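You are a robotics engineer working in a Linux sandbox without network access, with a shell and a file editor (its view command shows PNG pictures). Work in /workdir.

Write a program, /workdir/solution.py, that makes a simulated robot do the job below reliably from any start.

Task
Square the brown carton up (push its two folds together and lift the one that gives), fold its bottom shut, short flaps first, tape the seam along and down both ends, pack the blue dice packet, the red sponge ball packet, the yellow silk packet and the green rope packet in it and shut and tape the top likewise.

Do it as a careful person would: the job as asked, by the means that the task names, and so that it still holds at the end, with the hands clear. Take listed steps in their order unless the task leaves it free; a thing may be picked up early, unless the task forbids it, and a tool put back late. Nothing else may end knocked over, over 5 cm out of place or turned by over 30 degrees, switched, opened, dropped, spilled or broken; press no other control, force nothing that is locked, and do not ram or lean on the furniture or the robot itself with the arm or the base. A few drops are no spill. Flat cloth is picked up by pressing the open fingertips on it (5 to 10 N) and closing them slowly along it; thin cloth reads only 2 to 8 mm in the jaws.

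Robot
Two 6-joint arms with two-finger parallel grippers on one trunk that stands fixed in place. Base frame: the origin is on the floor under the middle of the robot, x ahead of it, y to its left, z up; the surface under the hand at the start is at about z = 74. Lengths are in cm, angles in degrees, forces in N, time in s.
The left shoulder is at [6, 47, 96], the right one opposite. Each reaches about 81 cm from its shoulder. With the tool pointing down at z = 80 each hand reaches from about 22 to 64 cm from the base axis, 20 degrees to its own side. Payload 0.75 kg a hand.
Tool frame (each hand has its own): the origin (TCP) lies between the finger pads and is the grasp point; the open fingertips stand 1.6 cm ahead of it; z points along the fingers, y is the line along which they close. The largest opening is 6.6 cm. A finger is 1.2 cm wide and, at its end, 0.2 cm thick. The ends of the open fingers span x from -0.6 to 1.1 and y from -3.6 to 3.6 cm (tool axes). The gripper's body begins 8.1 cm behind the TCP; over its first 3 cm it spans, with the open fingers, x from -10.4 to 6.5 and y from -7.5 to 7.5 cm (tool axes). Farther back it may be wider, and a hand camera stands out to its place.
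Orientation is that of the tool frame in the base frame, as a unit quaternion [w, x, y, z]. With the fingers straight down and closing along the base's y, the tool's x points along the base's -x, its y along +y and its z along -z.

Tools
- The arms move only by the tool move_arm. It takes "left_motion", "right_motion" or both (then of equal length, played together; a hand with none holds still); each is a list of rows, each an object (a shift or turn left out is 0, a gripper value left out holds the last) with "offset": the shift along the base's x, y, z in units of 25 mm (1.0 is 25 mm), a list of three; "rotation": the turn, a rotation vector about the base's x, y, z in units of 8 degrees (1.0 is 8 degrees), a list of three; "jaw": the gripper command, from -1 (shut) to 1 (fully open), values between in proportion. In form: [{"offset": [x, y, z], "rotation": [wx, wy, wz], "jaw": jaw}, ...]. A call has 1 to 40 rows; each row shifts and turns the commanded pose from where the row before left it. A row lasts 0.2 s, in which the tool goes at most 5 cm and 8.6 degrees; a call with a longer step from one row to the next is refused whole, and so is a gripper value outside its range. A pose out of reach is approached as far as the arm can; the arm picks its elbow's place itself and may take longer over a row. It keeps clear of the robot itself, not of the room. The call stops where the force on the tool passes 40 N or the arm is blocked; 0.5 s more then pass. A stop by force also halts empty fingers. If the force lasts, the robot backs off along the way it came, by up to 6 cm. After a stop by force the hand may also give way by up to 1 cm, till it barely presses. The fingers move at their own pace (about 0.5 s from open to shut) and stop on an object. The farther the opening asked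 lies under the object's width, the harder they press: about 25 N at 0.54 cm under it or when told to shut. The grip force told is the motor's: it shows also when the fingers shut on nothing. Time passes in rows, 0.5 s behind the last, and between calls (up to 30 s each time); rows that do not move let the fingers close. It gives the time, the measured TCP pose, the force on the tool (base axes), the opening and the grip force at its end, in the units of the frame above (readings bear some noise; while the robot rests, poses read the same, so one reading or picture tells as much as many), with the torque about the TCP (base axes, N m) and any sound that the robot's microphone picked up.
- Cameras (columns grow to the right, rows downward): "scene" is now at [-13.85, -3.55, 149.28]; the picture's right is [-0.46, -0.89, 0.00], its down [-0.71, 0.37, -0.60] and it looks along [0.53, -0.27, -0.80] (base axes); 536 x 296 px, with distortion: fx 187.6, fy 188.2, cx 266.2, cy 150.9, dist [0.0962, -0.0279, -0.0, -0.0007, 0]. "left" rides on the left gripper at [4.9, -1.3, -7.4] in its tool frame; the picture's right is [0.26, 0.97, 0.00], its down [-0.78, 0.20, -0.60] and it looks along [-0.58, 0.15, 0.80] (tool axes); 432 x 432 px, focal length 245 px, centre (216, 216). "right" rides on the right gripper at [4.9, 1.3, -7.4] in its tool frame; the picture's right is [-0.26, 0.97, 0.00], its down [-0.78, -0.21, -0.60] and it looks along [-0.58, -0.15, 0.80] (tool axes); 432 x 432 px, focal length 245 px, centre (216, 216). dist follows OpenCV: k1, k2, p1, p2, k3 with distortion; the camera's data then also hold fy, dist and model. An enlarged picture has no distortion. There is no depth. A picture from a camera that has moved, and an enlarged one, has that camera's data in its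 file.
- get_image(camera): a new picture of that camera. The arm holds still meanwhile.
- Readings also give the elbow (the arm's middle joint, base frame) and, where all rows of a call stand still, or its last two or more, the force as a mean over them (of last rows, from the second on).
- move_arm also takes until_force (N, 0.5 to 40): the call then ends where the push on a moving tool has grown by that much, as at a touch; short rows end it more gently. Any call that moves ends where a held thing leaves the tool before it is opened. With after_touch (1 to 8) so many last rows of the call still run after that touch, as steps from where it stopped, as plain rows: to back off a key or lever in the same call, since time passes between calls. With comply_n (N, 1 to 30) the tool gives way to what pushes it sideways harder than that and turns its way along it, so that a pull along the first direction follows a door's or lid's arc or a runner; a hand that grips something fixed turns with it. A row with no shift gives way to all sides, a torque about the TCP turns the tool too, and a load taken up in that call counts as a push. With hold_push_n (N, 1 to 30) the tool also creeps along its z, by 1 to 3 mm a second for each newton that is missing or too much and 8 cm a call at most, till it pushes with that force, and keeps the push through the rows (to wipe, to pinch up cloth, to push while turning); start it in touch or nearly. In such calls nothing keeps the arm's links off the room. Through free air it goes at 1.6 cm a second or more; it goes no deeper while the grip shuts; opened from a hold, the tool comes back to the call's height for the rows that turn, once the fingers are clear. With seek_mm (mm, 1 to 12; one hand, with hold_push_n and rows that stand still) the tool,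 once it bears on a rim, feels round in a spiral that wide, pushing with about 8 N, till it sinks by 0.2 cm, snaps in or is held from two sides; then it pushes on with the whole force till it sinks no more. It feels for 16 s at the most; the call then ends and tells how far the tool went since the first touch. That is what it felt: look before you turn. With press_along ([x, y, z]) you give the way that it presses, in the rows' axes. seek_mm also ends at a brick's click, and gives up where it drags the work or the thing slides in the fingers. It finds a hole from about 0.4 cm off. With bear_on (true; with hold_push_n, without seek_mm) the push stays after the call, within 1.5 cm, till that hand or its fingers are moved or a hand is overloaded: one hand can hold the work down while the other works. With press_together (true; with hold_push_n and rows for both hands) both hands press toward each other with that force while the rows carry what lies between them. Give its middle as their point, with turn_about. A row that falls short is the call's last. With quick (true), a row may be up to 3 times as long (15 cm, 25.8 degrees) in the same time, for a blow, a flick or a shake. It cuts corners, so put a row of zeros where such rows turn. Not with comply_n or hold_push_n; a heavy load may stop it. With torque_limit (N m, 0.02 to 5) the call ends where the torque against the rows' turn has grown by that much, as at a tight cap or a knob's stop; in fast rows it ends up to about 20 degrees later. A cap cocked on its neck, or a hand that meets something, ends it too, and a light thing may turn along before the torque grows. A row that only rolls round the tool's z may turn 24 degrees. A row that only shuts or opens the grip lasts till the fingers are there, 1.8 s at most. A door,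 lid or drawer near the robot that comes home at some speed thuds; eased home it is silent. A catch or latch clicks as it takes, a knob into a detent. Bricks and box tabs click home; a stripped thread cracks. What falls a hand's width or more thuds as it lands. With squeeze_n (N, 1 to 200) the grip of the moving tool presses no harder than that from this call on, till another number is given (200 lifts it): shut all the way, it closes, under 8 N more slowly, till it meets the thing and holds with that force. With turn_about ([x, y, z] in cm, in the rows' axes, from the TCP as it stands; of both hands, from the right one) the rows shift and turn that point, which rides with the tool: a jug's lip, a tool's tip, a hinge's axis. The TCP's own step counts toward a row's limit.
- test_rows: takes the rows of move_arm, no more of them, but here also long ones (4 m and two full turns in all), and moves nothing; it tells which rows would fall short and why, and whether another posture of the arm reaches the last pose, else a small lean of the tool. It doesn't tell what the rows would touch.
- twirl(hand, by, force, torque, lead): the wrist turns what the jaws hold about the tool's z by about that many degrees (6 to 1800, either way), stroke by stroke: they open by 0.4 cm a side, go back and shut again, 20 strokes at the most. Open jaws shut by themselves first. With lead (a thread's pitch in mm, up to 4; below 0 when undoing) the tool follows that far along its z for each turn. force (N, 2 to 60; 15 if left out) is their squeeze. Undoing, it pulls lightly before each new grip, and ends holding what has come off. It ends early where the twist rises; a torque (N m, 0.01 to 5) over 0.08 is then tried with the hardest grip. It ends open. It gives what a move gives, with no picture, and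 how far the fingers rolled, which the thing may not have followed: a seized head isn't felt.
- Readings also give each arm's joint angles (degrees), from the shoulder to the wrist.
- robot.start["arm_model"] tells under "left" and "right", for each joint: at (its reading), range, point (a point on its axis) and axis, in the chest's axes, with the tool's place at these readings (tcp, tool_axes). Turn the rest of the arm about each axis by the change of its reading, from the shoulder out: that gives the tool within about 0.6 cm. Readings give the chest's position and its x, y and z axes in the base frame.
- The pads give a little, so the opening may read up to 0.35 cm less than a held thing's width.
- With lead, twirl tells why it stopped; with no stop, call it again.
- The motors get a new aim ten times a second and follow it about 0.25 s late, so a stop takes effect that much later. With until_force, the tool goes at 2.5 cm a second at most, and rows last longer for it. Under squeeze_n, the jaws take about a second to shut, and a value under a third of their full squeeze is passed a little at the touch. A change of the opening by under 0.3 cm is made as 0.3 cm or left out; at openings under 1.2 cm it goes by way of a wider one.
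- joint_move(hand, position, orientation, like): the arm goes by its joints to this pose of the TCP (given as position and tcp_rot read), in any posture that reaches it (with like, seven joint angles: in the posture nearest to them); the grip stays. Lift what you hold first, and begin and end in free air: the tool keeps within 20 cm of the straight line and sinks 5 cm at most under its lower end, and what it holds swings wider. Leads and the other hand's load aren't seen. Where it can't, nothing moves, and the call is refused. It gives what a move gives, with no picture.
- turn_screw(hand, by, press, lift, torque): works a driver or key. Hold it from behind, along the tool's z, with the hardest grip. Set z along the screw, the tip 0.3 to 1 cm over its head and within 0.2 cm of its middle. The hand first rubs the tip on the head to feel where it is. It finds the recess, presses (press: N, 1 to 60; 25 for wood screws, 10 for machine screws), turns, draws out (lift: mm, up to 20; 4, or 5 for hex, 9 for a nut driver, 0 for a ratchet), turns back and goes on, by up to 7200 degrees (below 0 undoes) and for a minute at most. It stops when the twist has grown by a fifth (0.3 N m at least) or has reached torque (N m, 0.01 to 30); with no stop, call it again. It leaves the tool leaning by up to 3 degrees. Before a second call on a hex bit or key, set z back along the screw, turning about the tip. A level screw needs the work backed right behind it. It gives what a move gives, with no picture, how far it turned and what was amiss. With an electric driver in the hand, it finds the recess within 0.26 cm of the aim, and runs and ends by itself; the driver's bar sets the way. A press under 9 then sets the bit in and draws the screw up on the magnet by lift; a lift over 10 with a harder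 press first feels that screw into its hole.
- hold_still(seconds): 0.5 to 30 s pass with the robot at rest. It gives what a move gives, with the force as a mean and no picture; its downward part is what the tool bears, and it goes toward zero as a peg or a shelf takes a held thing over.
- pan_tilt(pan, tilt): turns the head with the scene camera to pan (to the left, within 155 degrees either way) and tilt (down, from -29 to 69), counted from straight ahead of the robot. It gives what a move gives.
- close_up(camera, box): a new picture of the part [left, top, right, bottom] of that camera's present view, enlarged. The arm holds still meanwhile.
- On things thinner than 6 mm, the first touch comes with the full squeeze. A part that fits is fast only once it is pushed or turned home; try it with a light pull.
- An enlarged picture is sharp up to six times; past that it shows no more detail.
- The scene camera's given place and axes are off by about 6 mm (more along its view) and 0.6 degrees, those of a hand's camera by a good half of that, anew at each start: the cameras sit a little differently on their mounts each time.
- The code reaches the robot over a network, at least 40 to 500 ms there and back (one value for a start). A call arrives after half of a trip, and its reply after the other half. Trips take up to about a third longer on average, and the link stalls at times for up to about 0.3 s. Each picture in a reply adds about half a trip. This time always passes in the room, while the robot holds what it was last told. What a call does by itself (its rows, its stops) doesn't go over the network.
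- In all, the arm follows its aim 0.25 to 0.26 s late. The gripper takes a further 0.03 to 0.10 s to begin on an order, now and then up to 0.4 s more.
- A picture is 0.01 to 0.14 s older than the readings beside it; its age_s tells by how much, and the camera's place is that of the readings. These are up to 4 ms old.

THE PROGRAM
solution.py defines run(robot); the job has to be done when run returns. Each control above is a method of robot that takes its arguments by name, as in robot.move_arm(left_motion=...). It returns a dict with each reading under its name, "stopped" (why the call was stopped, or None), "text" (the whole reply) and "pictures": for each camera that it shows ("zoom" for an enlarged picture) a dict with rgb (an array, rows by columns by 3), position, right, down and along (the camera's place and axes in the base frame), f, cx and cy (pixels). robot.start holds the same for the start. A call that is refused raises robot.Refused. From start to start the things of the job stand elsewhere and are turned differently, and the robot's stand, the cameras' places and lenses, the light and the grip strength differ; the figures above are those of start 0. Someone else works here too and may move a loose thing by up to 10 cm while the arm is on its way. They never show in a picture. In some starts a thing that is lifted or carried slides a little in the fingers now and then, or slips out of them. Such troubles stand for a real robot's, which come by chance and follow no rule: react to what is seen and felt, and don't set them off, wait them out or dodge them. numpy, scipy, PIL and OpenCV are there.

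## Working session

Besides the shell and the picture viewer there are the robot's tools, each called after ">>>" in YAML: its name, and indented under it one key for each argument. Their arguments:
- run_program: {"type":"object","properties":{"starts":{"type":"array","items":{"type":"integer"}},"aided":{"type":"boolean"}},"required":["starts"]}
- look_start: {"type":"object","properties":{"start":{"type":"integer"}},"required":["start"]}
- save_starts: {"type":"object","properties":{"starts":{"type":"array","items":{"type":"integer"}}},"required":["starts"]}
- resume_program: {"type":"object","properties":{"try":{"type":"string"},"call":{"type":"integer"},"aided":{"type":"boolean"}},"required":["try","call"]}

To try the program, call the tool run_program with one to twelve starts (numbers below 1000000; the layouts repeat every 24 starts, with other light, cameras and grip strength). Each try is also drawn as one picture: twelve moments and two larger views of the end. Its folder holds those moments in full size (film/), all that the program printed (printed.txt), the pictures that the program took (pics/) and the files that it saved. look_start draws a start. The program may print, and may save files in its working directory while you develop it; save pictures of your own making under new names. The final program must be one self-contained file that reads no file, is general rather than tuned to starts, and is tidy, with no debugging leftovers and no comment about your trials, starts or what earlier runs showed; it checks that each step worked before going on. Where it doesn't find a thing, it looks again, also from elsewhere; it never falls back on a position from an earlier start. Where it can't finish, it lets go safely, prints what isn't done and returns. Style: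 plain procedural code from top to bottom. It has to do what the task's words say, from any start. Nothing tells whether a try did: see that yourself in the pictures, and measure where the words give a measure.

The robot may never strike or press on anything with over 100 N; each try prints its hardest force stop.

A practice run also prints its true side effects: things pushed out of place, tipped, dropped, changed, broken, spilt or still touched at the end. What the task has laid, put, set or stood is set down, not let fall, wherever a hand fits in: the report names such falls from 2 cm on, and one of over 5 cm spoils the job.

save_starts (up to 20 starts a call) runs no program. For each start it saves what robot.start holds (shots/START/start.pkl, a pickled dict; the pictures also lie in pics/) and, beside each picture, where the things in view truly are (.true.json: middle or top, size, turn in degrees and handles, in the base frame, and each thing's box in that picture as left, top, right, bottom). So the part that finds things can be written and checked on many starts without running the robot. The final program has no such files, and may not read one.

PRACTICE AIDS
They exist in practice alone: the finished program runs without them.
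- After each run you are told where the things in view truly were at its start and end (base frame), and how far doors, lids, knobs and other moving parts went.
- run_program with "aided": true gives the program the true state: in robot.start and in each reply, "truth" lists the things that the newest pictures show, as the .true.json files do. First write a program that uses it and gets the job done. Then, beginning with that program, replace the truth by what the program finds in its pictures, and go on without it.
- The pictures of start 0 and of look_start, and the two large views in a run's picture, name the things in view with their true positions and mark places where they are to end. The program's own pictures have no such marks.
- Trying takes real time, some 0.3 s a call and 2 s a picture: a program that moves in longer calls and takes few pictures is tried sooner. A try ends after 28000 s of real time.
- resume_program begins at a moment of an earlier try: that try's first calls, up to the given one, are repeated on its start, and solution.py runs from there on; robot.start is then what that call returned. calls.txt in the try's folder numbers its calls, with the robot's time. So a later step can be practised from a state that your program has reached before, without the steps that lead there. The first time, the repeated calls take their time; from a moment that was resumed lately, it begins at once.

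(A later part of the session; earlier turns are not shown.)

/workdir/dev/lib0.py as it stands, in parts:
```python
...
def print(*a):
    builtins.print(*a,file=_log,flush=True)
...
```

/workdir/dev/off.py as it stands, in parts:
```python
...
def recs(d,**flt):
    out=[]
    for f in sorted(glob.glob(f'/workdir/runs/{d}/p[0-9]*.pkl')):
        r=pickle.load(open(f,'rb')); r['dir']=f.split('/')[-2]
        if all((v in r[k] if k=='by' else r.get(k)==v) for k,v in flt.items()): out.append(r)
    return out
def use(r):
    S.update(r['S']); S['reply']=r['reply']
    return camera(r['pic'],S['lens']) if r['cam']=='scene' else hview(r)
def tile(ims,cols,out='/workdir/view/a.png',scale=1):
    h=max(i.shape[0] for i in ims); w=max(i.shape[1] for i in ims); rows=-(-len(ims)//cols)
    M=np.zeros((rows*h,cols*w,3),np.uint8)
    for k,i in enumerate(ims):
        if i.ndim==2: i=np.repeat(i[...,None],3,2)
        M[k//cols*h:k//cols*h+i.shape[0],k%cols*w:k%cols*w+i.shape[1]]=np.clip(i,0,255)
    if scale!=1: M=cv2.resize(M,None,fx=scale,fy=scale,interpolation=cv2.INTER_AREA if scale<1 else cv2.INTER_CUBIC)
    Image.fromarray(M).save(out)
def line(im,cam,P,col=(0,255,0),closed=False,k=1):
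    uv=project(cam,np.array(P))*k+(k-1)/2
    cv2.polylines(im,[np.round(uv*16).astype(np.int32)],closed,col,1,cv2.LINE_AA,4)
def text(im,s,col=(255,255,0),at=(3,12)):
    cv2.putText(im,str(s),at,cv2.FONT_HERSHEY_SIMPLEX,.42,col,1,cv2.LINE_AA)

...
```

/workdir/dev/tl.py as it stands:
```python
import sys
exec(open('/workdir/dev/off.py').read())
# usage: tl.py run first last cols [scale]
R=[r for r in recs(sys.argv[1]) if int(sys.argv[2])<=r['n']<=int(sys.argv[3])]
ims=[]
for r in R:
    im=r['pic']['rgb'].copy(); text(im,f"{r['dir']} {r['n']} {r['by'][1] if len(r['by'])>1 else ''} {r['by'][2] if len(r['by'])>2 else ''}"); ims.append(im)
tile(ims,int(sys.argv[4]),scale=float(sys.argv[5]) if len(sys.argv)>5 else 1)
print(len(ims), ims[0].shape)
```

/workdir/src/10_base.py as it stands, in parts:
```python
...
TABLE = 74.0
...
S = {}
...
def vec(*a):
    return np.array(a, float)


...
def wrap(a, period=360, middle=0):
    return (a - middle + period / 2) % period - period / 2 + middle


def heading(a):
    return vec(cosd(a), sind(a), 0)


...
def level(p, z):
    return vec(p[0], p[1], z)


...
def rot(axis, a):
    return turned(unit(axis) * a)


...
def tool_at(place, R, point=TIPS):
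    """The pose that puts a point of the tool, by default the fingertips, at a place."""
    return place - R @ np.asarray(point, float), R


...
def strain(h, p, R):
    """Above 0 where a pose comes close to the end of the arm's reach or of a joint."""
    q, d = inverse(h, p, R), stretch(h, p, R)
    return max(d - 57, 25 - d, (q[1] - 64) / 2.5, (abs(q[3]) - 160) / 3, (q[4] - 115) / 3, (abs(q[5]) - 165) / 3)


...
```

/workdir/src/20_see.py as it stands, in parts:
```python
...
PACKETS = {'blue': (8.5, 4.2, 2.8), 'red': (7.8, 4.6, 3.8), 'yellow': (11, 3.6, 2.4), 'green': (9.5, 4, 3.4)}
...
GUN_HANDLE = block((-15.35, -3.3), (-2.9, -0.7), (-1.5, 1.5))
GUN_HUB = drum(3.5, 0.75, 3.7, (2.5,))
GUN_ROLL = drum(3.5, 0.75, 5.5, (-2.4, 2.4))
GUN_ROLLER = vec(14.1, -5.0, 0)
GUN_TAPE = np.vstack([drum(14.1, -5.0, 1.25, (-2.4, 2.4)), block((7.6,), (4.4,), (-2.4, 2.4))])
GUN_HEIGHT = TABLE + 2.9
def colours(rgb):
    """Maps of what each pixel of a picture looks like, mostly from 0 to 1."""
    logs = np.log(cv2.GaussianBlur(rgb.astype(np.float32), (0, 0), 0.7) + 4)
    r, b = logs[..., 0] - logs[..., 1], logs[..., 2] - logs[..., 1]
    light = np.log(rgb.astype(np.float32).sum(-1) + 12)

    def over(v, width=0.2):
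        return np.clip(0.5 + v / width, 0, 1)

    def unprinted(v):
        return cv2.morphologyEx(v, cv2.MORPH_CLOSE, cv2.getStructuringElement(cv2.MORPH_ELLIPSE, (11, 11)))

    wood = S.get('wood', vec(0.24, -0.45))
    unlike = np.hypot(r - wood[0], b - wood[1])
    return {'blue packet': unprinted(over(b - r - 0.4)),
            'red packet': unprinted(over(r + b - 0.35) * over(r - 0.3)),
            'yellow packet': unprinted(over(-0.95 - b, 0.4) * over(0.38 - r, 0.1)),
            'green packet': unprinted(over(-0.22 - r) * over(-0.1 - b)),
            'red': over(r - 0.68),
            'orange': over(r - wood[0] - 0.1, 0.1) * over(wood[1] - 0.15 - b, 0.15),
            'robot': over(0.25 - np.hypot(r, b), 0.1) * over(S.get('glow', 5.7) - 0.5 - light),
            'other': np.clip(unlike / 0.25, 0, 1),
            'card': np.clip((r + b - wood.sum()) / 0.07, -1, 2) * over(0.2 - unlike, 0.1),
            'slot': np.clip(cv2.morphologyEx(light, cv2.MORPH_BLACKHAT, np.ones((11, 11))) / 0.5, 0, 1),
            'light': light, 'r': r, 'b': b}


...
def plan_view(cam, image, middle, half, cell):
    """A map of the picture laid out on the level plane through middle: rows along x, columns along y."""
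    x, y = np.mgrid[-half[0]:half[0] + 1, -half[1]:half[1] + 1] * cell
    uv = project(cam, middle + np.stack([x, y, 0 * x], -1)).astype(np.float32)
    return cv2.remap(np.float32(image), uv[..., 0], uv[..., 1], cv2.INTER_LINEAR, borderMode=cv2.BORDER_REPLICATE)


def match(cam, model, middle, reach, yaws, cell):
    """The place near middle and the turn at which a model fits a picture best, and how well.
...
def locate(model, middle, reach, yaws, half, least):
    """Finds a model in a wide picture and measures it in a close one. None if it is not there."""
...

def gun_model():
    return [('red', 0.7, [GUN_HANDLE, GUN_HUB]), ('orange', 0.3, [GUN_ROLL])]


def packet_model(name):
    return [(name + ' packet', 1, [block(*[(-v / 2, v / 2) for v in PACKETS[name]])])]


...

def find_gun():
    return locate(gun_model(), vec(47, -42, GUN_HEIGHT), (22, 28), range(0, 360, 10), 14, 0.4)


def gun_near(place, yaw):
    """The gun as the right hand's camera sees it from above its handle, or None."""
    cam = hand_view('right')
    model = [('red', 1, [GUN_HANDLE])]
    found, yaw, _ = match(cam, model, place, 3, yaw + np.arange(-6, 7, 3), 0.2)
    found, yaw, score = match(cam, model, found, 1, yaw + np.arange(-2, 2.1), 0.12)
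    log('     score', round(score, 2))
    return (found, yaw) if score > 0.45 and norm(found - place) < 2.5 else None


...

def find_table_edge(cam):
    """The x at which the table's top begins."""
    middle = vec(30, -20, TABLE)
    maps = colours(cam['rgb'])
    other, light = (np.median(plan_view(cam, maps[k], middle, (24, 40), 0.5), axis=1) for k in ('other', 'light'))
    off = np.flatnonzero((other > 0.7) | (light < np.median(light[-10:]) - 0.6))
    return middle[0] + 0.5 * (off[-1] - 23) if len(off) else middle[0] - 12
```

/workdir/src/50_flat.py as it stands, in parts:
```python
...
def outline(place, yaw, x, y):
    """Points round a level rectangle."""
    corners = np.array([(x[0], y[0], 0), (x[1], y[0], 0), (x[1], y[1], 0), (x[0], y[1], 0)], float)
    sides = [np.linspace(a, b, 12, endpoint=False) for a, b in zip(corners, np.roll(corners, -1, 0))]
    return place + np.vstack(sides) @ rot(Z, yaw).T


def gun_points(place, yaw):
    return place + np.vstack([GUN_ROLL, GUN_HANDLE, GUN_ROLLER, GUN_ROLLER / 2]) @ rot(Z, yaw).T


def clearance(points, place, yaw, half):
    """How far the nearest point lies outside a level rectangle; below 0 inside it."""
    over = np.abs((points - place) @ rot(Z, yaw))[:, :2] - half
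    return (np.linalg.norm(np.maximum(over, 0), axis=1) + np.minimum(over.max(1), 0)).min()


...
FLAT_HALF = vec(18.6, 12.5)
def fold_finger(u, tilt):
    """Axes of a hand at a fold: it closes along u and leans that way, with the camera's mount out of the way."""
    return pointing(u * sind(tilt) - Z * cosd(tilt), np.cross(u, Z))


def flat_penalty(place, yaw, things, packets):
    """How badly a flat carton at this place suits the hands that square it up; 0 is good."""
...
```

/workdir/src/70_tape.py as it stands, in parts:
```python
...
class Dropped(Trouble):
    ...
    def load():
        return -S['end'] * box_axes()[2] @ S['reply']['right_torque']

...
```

View /workdir/runs/130_start9/film/06_214s.png

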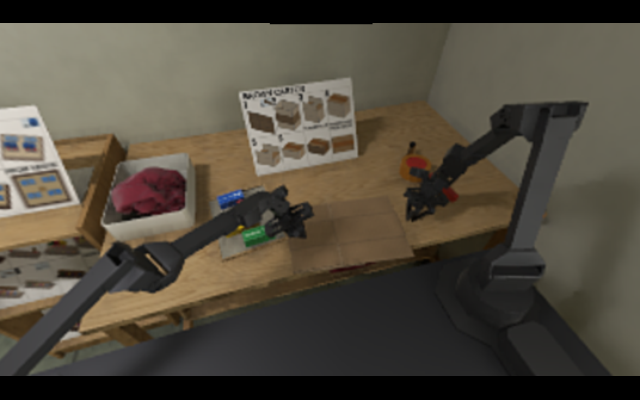

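```bash
cd /workdir; python3 dev/tl.py '130_start9*' 101 102 2 1.0; python3 - <<'E'
import pickle
r=pickle.load(open('/workdir/runs/130_start9/p0102.pkl','rb'))
for k,t in r['T'].items():
    if 'flap' in k or 'wall' in k: continue
    print(k,{a:b for a,b in t.items() if a in('centre','top','size','yaw')})
print(r['S']['tray place'])
E
```

```text
2 (294, 536, 3)
blue dice packet {'centre': [61.9, 8.3, 76.0], 'size': [8.5, 4.2, 2.8], 'yaw': 106.0}
brown carton inside {'top': [37.5, -24.4, 81.8], 'size': [20.8, 13.8], 'yaw': -93.0}
red sponge ball packet {'centre': [56.8, 1.5, 76.5], 'size': [7.8, 4.6, 3.8], 'yaw': 101.0}
yellow silk packet {'centre': [49.2, 4.8, 75.8], 'size': [11.0, 3.6, 2.4], 'yaw': 105.0}
green rope packet {'centre': [44.1, -0.5, 76.3], 'size': [9.5, 4.0, 3.4], 'yaw': 100.0}
red tape gun {'centre': [55.6, -61.3, 76.9], 'size': [30.7, 12.5, 5.8], 'yaw': 8.0}
stock tray {'centre': [53.2, 3.7, 74.6], 'size': [21.0, 27.0, 1.3], 'yaw': 103.0}
red t-shirt {'centre': [69.4, 32.6, 79.0]}
washing basket {'centre': [70.0, 33.0, 78.2], 'size': [30.0, 23.0, 8.5], 'yaw': 180.0}
brown carton {'centre': [41.9, -24.6, 74.2], 'size': [22.0, 10.1, 0.4], 'yaw': -93.0}
carton leaflet {'centre': [84.0, -22.0, 87.3], 'size': [42.0, 19.3, 26.5], 'yaw': -90.0}
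(array([53.62,  4.08, 74.6 ]), 103.0)
```

View /workdir/view/a.png

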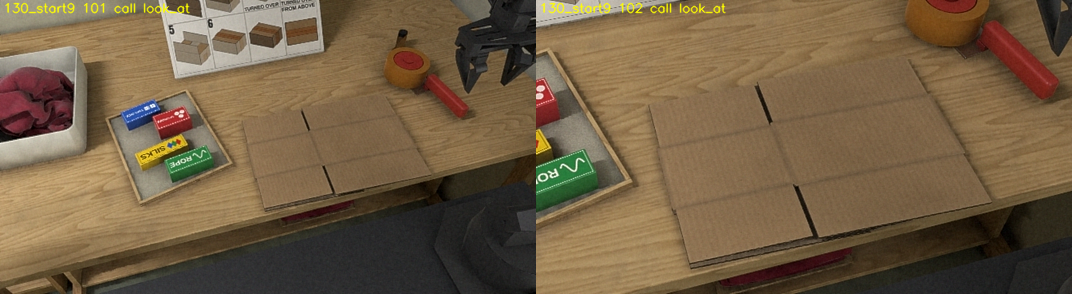

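```bash
cd /workdir; cat dev/off.py | head -50; cat > /tmp/t1.py <<'E'
exec(open('/workdir/dev/off.py').read())
import pickle
r=pickle.load(open('/workdir/runs/130_start9/p0102.pkl','rb'))
S.update(r['S']); S['reply']=r['reply']
print(S['edge'])
things = np.vstack([S['tray'], gun_points(*S['gun'])])
packets = np.vstack([outline(p, a, (-PACKETS[n][0] / 2, PACKETS[n][0] / 2), (-2, 2)) for n, (p, a) in S['packets'].items()])
def terms(place,yaw):
    u = heading(yaw)
    fold = level(place - u * 18.6, TABLE)
    faults = [1.5 - clearance(things, place, yaw, FLAT_HALF),
              -clearance(things, place, yaw, (21.5, 4.5)),
              -clearance(packets, fold, yaw, (7.5, 12.5)),
              strain('left', *tool_at(fold + u, fold_finger(u, 27))) + 1,
              S['edge'] + 6.5 - fold[0], 35 - fold[0], fold[0] - S['edge'] - 25, ((place + u * 18.6)[0] - 42) / 3,
              (abs(wrap(yaw + 90)) - 8) / 4]
    return np.maximum(faults,0)
goals = [(vec(x, y, 74.7), a) for x in range(34, 48) for y in range(-38, -8) for a in (-97, -93, -89, -84)]
goals.sort(key=lambda g: sum(flat_penalty(g[0] + vec(d, d, 0), g[1], things, packets) for d in (-0.7, 0.7)))
for g in goals[:6]+[(vec(41.6,-32,74.7),-92)]: print(g, terms(*g).round(1))
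E
python3 /tmp/t1.py
```

```text
# offline helpers
import sys,glob,pickle,os,io
sys.path.insert(0,'/workdir/dev')
for _f in sorted(glob.glob('/workdir/src/*.py')): exec(compile(open(_f).read(),_f,'exec'))
np.set_printoptions(precision=2,suppress=True,linewidth=200)
from PIL import Image
def recs(d,**flt):
    out=[]
    for f in sorted(glob.glob(f'/workdir/runs/{d}/p[0-9]*.pkl')):
        r=pickle.load(open(f,'rb')); r['dir']=f.split('/')[-2]
        if all((v in r[k] if k=='by' else r.get(k)==v) for k,v in flt.items()): out.append(r)
    return out
def use(r):
    S.update(r['S']); S['reply']=r['reply']
    return camera(r['pic'],S['lens']) if r['cam']=='scene' else hview(r)
def tile(ims,cols,out='/workdir/view/a.png',scale=1):
    h=max(i.shape[0] for i in ims); w=max(i.shape[1] for i in ims); rows=-(-len(ims)//cols)
    M=np.zeros((rows*h,cols*w,3),np.uint8)
    for k,i in enumerate(ims):
        if i.ndim==2: i=np.repeat(i[...,None],3,2)
        M[k//cols*h:k//cols*h+i.shape[0],k%cols*w:k%cols*w+i.shape[1]]=np.clip(i,0,255)
    if scale!=1: M=cv2.resize(M,None,fx=scale,fy=scale,interpolation=cv2.INTER_AREA if scale<1 else cv2.INTER_CUBIC)
    Image.fromarray(M).save(out)
def line(im,cam,P,col=(0,255,0),closed=False,k=1):
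    uv=project(cam,np.array(P))*k+(k-1)/2
    cv2.polylines(im,[np.round(uv*16).astype(np.int32)],closed,col,1,cv2.LINE_AA,4)
def text(im,s,col=(255,255,0),at=(3,12)):
    cv2.putText(im,str(s),at,cv2.FONT_HERSHEY_SIMPLEX,.42,col,1,cv2.LINE_AA)

def offcal(R):
    global look_at
    keep=look_at; views=[]
    for r in R:
        h=r['tag'] if r['tag'] in HANDS else None
        if 'sight' in r['by']: h=min(HANDS,key=lambda h:abs(r['reply'][h+'_position'][2]-89))
        if h:
            cam=use(r); look_at=lambda *a:cam; views.append(sight(h))
    look_at=keep
    return fit_errors(views)

def tgun(r):
    g = r['T']['red tape gun']; G = vec(*g['centre']); d = G - vec(*g['handles'][0]); y = -pose('right')[1][:, 1]
    n = unit(np.cross(d, y)); gx = rot(n, -np.degrees(np.arctan2(1.8, 9.3))) @ unit(d); gy = np.cross(n, gx)
    return G, np.column_stack([gx, gy, n])

def tgun2(r):
    g = r['T']['red tape gun']; G = vec(*g['centre']); d = unit(G - vec(*g['handles'][0])); n0 = tgun(r)[1][:, 2]
    n = min((rot(d, a) @ n0 for a in np.arange(-25, 25, 0.25)), key=lambda n: abs(n[2] - cosd(g['tilt'])))
    gx = rot(n, -np.degrees(np.arctan2(1.8, 9.3))) @ d
    return G, np.column_stack([gx, np.cross(n, gx), n])
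36.0
(array([ 42. , -32. ,  74.7]), -93) [0.  0.  0.  8.1 0.  0.  0.  0.  0. ]
(array([ 41. , -32. ,  74.7]), -93) [0.  0.  0.  7.9 0.5 0.  0.  0.  0. ]
(array([ 43. , -32. ,  74.7]), -89) [0.  0.  0.  7.9 0.  0.  0.  0.4 0. ]
(array([ 40. , -32. ,  74.7]), -97) [0.  0.  0.  8.2 0.2 0.  0.  0.  0. ]
(array([ 41. , -31. ,  74.7]), -97) [0.  0.  0.3 8.  0.  0.  0.  0.  0. ]
(array([ 42. , -31. ,  74.7]), -93) [0.  0.  0.3 7.9 0.  0.  0.  0.  0. ]
(array([ 41.6, -32. ,  74.7]), -92) [0.  0.  0.  7.9 0.3 0.  0.  0.  0. ]
```

```bash
cd /workdir; cat > /tmp/t1.py <<'E'
exec(open('/workdir/dev/off.py').read())
ims=[]
for d in ['130_start9','130_start10','130_start11','130_start2']:
    r=[r for r in recs(d) if 'survey' in r['by']][0]
    cam=use(r); im=cv2.resize(cam['rgb'],None,fx=1,fy=1).copy()
    e=pickle.load(open(f'/workdir/runs/{d}/ck_room.pkl','rb'))[0]['edge']
    for x,c in ((30,(0,255,0)),(e,(255,0,0))):
        line(im,cam,[(x,-60,74),(x,-40,74)],c); line(im,cam,[(x,0,74),(x,20,74)],c)
    text(im,f'{d} {e}'); ims.append(im)
tile(ims,2,scale=1.3)
E
python3 /tmp/t1.py
```

```text
(no output)
```

View /workdir/view/a.png

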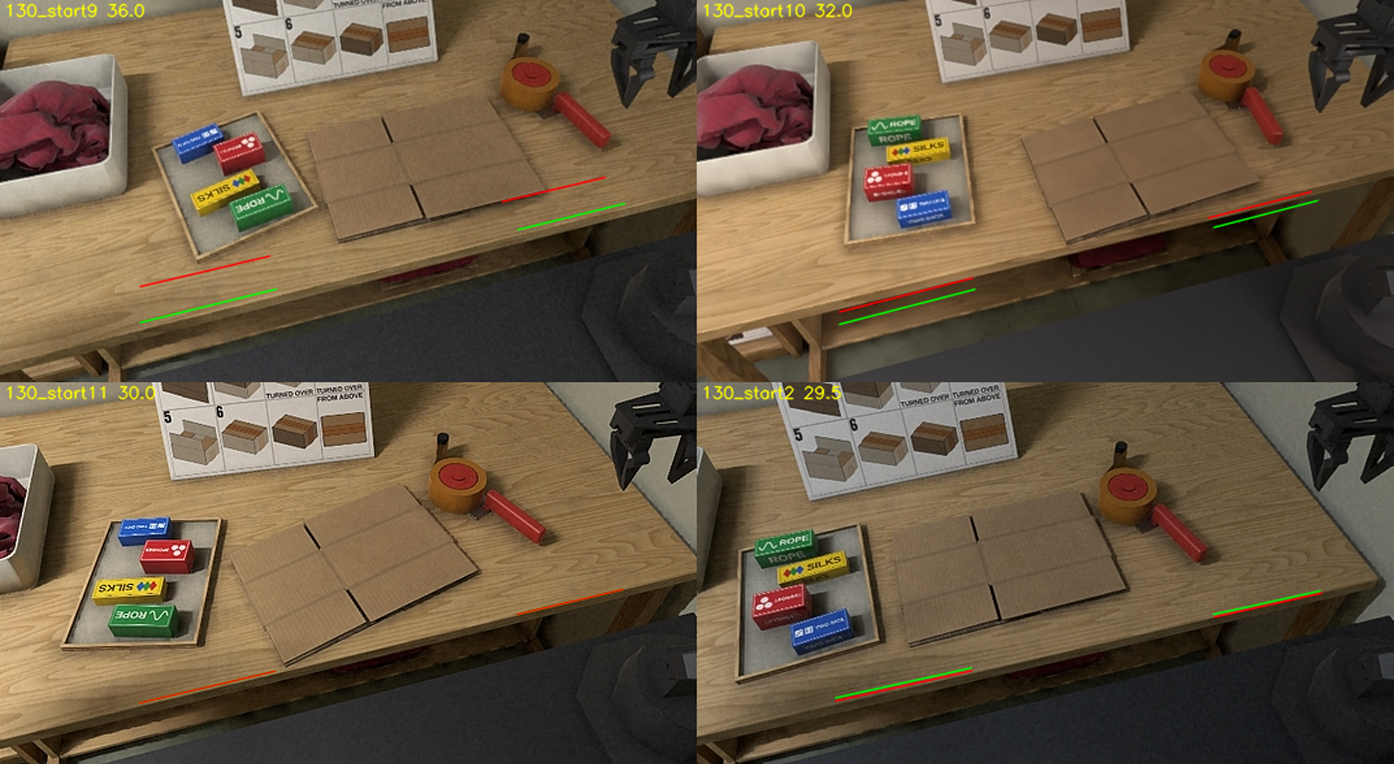

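```bash
cd /workdir; python3 - <<'E'
import re
s=open('src/20_see.py').read()
old=s[s.index('def find_table_edge'):]
new='''def find_table_edge(cam):
    """The x at which the table's top begins."""
    middle = vec(30, -15, TABLE)
    maps = colours(cam['rgb'])
    other, light = (plan_view(cam, maps[k], middle, (24, 70), 0.5) for k in ('other', 'light'))
    off = np.flatnonzero(((other > 0.7) | (light < np.median(light[-10:]) - 0.35)).mean(1) > 0.75)
    return middle[0] + 0.5 * (off[-1] - 23) if len(off) else middle[0] - 12
'''
open('src/20_see.py','w').write(s.replace(old,new))
E
cat > /tmp/t1.py <<'E'
exec(open('/workdir/dev/off.py').read())
ims=[]; done={}
for d in sorted(glob.glob('/workdir/runs/*'))[::-1]:
    st=int(d.split('start')[-1])
    if st in done or not os.path.exists(d+'/ck_survey.pkl'): continue
    n=pickle.load(open(d+'/ck_survey.pkl','rb'))[1]['n']
    f=f'{d}/p{n+1:04d}.pkl'
    if not os.path.exists(f): continue
    r=pickle.load(open(f,'rb'))
    if 'survey' not in r['by']: continue
    done[st]=r
for st,r in sorted(done.items()):
    cam=use(r); maps=colours(cam['rgb'])
    S['wood'] = vec(*[np.median(plan_view(cam, maps[k], vec(45, -25, TABLE), (30, 80), 0.5)) for k in 'rb'])
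    e=find_table_edge(cam)
    im=np.stack([plan_view(cam,cam['rgb'][...,c],vec(30,-15,74),(36,140),0.33) for c in range(3)],-1)[::-1,::-1].astype(np.uint8).copy()
    y=int(round(36-(e-30)/0.33)); im[y,::6]=(0,255,0); im[y,1::6]=(0,255,0)
    text(im,f'{st} {e}'); ims.append(im)
print(sorted(done))
tile(ims,4,scale=1.2)
E
python3 /tmp/t1.py
```

```text
[0, 1, 2, 3, 4, 5, 7, 9, 10, 11, 13, 15, 19, 21]
```

View /workdir/view/a.png

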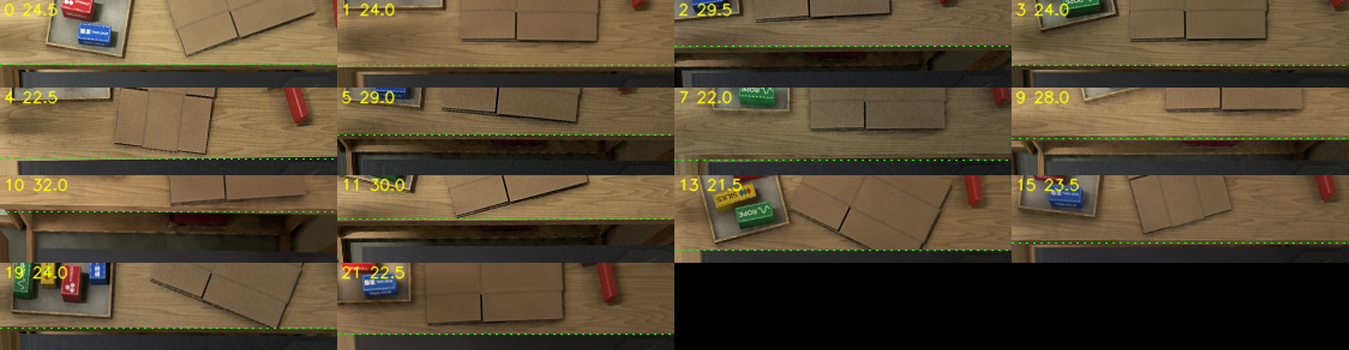

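```bash
cd /workdir; awk -F'[][]' '$2>=300 && $2<=360' runs/125_start1/log.txt | cut -c1-200; sed -n 340,354p runs/125_start1/calls.txt | cut -c1-200; echo; awk -F'[][]' '$2>=470 && $2<=530' runs/125_start0/log.txt | cut -c1-200; sed -n 502,514p runs/125_start0/calls.txt | cut -c1-200
```

```text
[307] wall 1 -6:-0.2 -6:-0.2 -6:-0.2 -6:-0.0 -6:0.2 -6:0.4 -6:0.6 -6:0.7 -6:0.8 -6:0.7 -6:0.8 -6:0.9 -5:1.3 -4:1.0R -3:0.9R -2:0.8 -2:0.7 -1:0.9R push 5.8
[312] seat [36.5 -0.8 -1.2 -4. ] 47 true tilt 90 est 89.7
[336] seat [37.6 -1.1 -1.1 -2.4] 57 true tilt 92 est 88.7
[347]   >> heard: snap
[350]   STOP row 36 (right hand): the held thing left the tool; the commanded pose is now th call move
340 660.2 s move_arm
341 661.8 s move_arm
342 663.4 s move_arm
343 665.0 s move_arm
344 666.5 s move_arm
345 667.7 s move_arm
346 670.7 s move_arm
347 674.2 s move_arm
348 678.6 s move_arm
349 679.8 s joint_move
350 688.4 s move_arm
351 691.6 s move_arm
352 697.2 s move_arm
353 699.0 s move_arm
354 701.0 s move_arm

[481] seat [93.9 -0.8 -0.9  0.9] 110 true tilt 95 est 85.3
[485] seat [94.2 -0.8 -1.1  1.4] 62 true tilt 88 est 88.5
[506] wall -1 -6:-0.1 -6:-0.0 -6:-0.1 -6:0.1 -6:0.2 -6:0.5 -6:0.3 -6:0.3 -6:0.4 -6:0.6 -6:1.0 -5:1.0R -4:1.1 -3:1.1R -2:1.2 -2:1.1R -1:1.4 push 4.5
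[508]   >> heard: snap
[510]   STOP row 9 (right hand): the held thing left the tool; the commanded pose is now the call move
[524] box [ 39.5 -16.1  91.6] -7 fit 0.79 err [0.2 0.3] 2 skew 1/1 [90 90 88 88] [90 94 91 90]
[525]    taped [93 96 92 92 90 90 89 88 83 88 86]
[525] is_taped (-1, False) True
[525] #### ck flip t=978.8
502 927.0 s move_arm
503 928.4 s move_arm
504 929.8 s move_arm
505 931.3 s move_arm
506 932.7 s move_arm
507 935.0 s move_arm
508 938.2 s move_arm
509 942.5 s move_arm
510 944.8 s move_arm
511 948.6 s move_arm
512 957.2 s move_arm
513 959.5 s move_arm
514 961.3 s move_arm
```

```bash
cd /workdir; cat > /tmp/t1.py <<'E'
exec(open('/workdir/dev/off.py').read())
ims=[]
for d,lo in (('125_start0',511),('125_start1',351)):
    R=[r for r in recs(d) if r['n']>lo and 'find_gun' in r['by']]
    print([r['n'] for r in R])
    for r in R[:2]:
        im=r['pic']['rgb'].copy(); text(im,f"{d} {r['n']}"); ims.append(im); print(r['T']['red tape gun'])
tile(ims,2,scale=1.3)
E
python3 /tmp/t1.py
```

```text
[964, 965, 967, 968]
{'name': 'red tape gun', 'centre': [42.4, -48.8, 76.9], 'size': [30.7, 12.5, 5.8], 'yaw': -1.0, 'tilt': 180, 'foot_top_z': [73.9, 79.9], 'handles': [[33.1, -46.9, 76.9]]}
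{'name': 'red tape gun', 'centre': [42.4, -48.8, 76.9], 'size': [30.7, 12.5, 5.8], 'yaw': -1.0, 'tilt': 180, 'foot_top_z': [73.9, 79.9], 'handles': [[33.1, -46.9, 76.9]]}
[381, 382, 384, 385]
{'name': 'red tape gun', 'centre': [43.9, -32.3, 76.7], 'size': [30.7, 12.5, 5.8], 'yaw': -16.0, 'tilt': 176, 'foot_top_z': [72.7, 80.8], 'handles': [[35.4, -28.0, 76.1]]}
{'name': 'red tape gun', 'centre': [43.9, -32.3, 76.7], 'size': [30.7, 12.5, 5.8], 'yaw': -16.0, 'tilt': 176, 'foot_top_z': [72.7, 80.8], 'handles': [[35.4, -28.0, 76.1]]}
```

View /workdir/view/a.png

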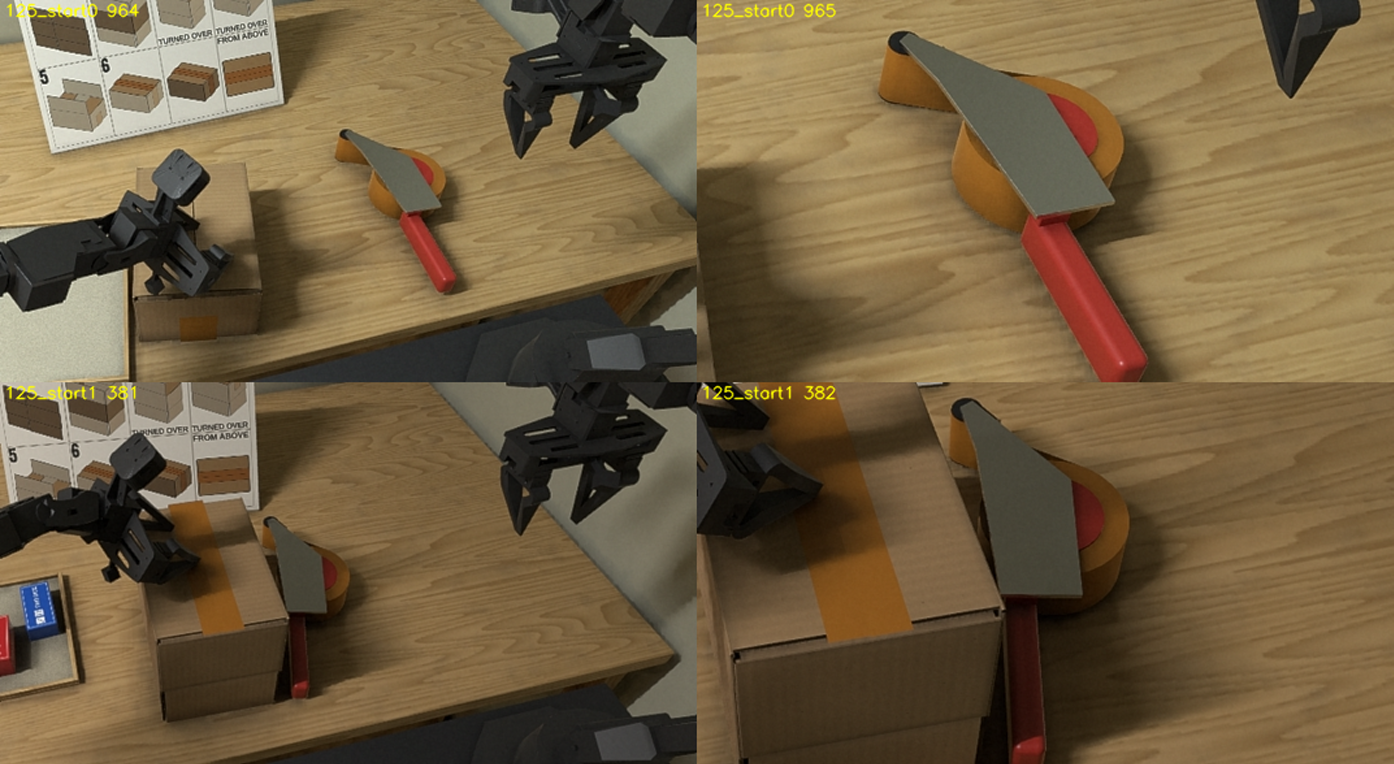

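```bash
cd /workdir; cat > /tmp/t1.py <<'E'
exec(open('/workdir/dev/off.py').read())
r=pickle.load(open('/workdir/runs/125_start0/p0965.pkl','rb')); cam=use(r)
def back(u,v,z):
    d=cam['axes']@vec((u-cam['cx'])/cam['f'],(v-cam['cy'])/cam['f'],1); return cam['place']+d*(z-cam['place'][2])/d[2]
A=rot(Z,-1)@np.diag([1,-1,-1]); c=vec(42.4,-48.8,76.9)
for n,(u,v),z in [('p1',(1035,218),79.8),('p2',(1114,203),79.8),('p3',(1051,97),79.8),('p4',(903,33),79.8),('p5',(915,65),79.8),('p6',(975,135),79.8),('roller',(902,44),79.4),('hend',(1128,365),78.4)]:
    print(n,(back((u-697)/1.3,v/1.3,z)-c)@A)
m=colours(cam['rgb'])
for n,(u,v) in dict(plate=(1020,150),wood=(800,200),red=(1080,290),roll=(980,190)).items():
    print(n,{k:round(float(m[k][int(v/1.3),int((u-697)/1.3)]),2) for k in ('r','b','light','other','robot','orange','red')})
print(S['wood'],S['glow'])
E
python3 /tmp/t1.py
```

```text
p1 [-3.91 -3.58 -2.9 ]
p2 [-3.94  2.04 -2.9 ]
p3 [ 6.15  2.42 -2.9 ]
p4 [14.83 -5.17 -2.9 ]
p5 [11.44 -5.62 -2.9 ]
p6 [ 3.96 -4.3  -2.9 ]
roller [14.13 -5.46 -2.5 ]
hend [-15.08  -2.39  -1.5 ]
plate {'r': 0.0, 'b': -0.15, 'light': 5.67, 'other': 1.0, 'robot': 0.0, 'orange': 0.0, 'red': 0.0}
wood {'r': 0.16, 'b': -0.39, 'light': 5.93, 'other': 0.21, 'robot': 0.0, 'orange': 0.0, 'red': 0.0}
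red {'r': 0.93, 'b': -0.11, 'light': 5.77, 'other': 1.0, 'robot': 0.0, 'orange': 0.0, 'red': 1.0}
roll {'r': 0.42, 'b': -0.98, 'light': 5.62, 'other': 1.0, 'robot': 0.0, 'orange': 1.0, 'red': 0.0}
[ 0.16 -0.34] 5.9528008
```

```bash
cd /workdir; python3 - <<'E'
s=open('src/20_see.py').read()
s=s.replace('''GUN_ROLLER = vec(14.1, -5.0, 0)
''','''GUN_PLATE = np.array([(-4, -3.1, -2.9), (-4, 2.5, -2.9), (6.1, 2.9, -2.9), (14.8, -4.7, -2.9), (14, -5.6, -2.9)])
GUN_ROLLER = vec(14.1, -5.0, 0)
''')
s=s.replace('''            'robot': over(0.25 - np.hypot(r, b), 0.1) * over(S.get('glow', 5.7) - 0.5 - light),
''','''            'robot': over(0.25 - np.hypot(r, b), 0.1) * over(S.get('glow', 5.7) - 0.5 - light),
            'grey': over(0.5 * wood[0] - 0.5 * wood[1] + 0.03 - r + b, 0.1) * over(0.12 - np.abs(r), 0.06),
''')
old=s[s.index('def gun_model'):s.index('def packet_model')]
s=s.replace(old,'''def gun_model(face):
    """The gun with its hub up (face 1) or its plate up (face -1)."""
    if face > 0:
        return [('red', 0.7, [GUN_HANDLE, GUN_HUB]), ('orange', 0.3, [GUN_ROLL]), ('grey', -0.3, [GUN_HUB])]
    over = vec(1, -1, -1)
    return [('red', 0.45, [GUN_HANDLE * over]), ('orange', 0.3, [GUN_ROLL * over]), ('grey', 0.35, [GUN_PLATE * over])]


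''')
old=s[s.index('def find_gun'):s.index('def gun_near')]
s=s.replace(old,'''def find_gun():
    """The gun's middle, its heading and its face."""
    for face in (1, -1):
        found = locate(gun_model(face), vec(45, -44, GUN_HEIGHT), (26, 32), range(0, 360, 10), 14, 0.4)
        if found:
            return found + (face,)
    return None


''')
open('src/20_see.py','w').write(s)
E
cat > /tmp/t1.py <<'E'
exec(open('/workdir/dev/off.py').read())
import time
R=[pickle.load(open(f'/workdir/runs/{d}/p{n:04d}.pkl','rb')) for d,n in (('125_start0',964),('125_start0',965),('125_start1',381),('125_start1',382),('130_start9',57),('130_start9',58),('130_start3',57),('130_start3',58),('130_start11',58))]
for r in R:
    cam=use(r); g=r['T']['red tape gun']; o=[]
    for face in (1,-1):
        t=time.time()
        p,y,s=match(cam,gun_model(face),level(g['centre'],76.9),8,range(0,360,10),0.4)
        p,y,s=match(cam,gun_model(face),p,2,y+np.arange(-8,9,2),0.15)
        o.append(f"{face} {(p-g['centre'])[:2]} {wrap(y-g['yaw']):.0f} {s:.2f}")
    print(r['dir'],r['n'],g.get('tilt'),*o,sep=' | ')
E
python3 /tmp/t1.py
```

```text
Traceback (most recent call last):
  File "/tmp/t1.py", line 11, in <module>
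    print(r['dir'],r['n'],g.get('tilt'),*o,sep=' | ')
          ~^^^^^^^
KeyError: 'dir'
```

```bash
cd /workdir; sed -i "s/print(r\['dir'\],r\['n'\]/print(r['n']/" /tmp/t1.py; python3 /tmp/t1.py
```

```text
964 | 180 | 1 [0.8  3.25] -3 0.26 | -1 [ 0.4  -0.15] -3 0.55
965 | 180 | 1 [0.45 3.8 ] -1 0.28 | -1 [0.25 0.15] -1 0.61
381 | 176 | 1 [-4.5  -0.05] 156 0.16 | -1 [-0.65  0.15] -2 0.49
382 | 176 | 1 [-9.95  5.95] -8 0.24 | -1 [-0.65  0.15] -2 0.54
57 | 0 | 1 [0.5  0.15] 0 0.69 | -1 [0.35 0.45] 18 0.34
58 | 0 | 1 [0.4 0.1] 0 0.75 | -1 [0.4 0.4] 18 0.36
57 | 0 | 1 [0.1  0.15] -1 0.63 | -1 [0.1 0.3] 17 0.33
58 | 0 | 1 [0.1  0.15] -1 0.67 | -1 [0.   0.25] 17 0.35
58 | 0 | 1 [1.05 0.4 ] -1 0.74 | -1 [1.05 0.55] 19 0.36
```

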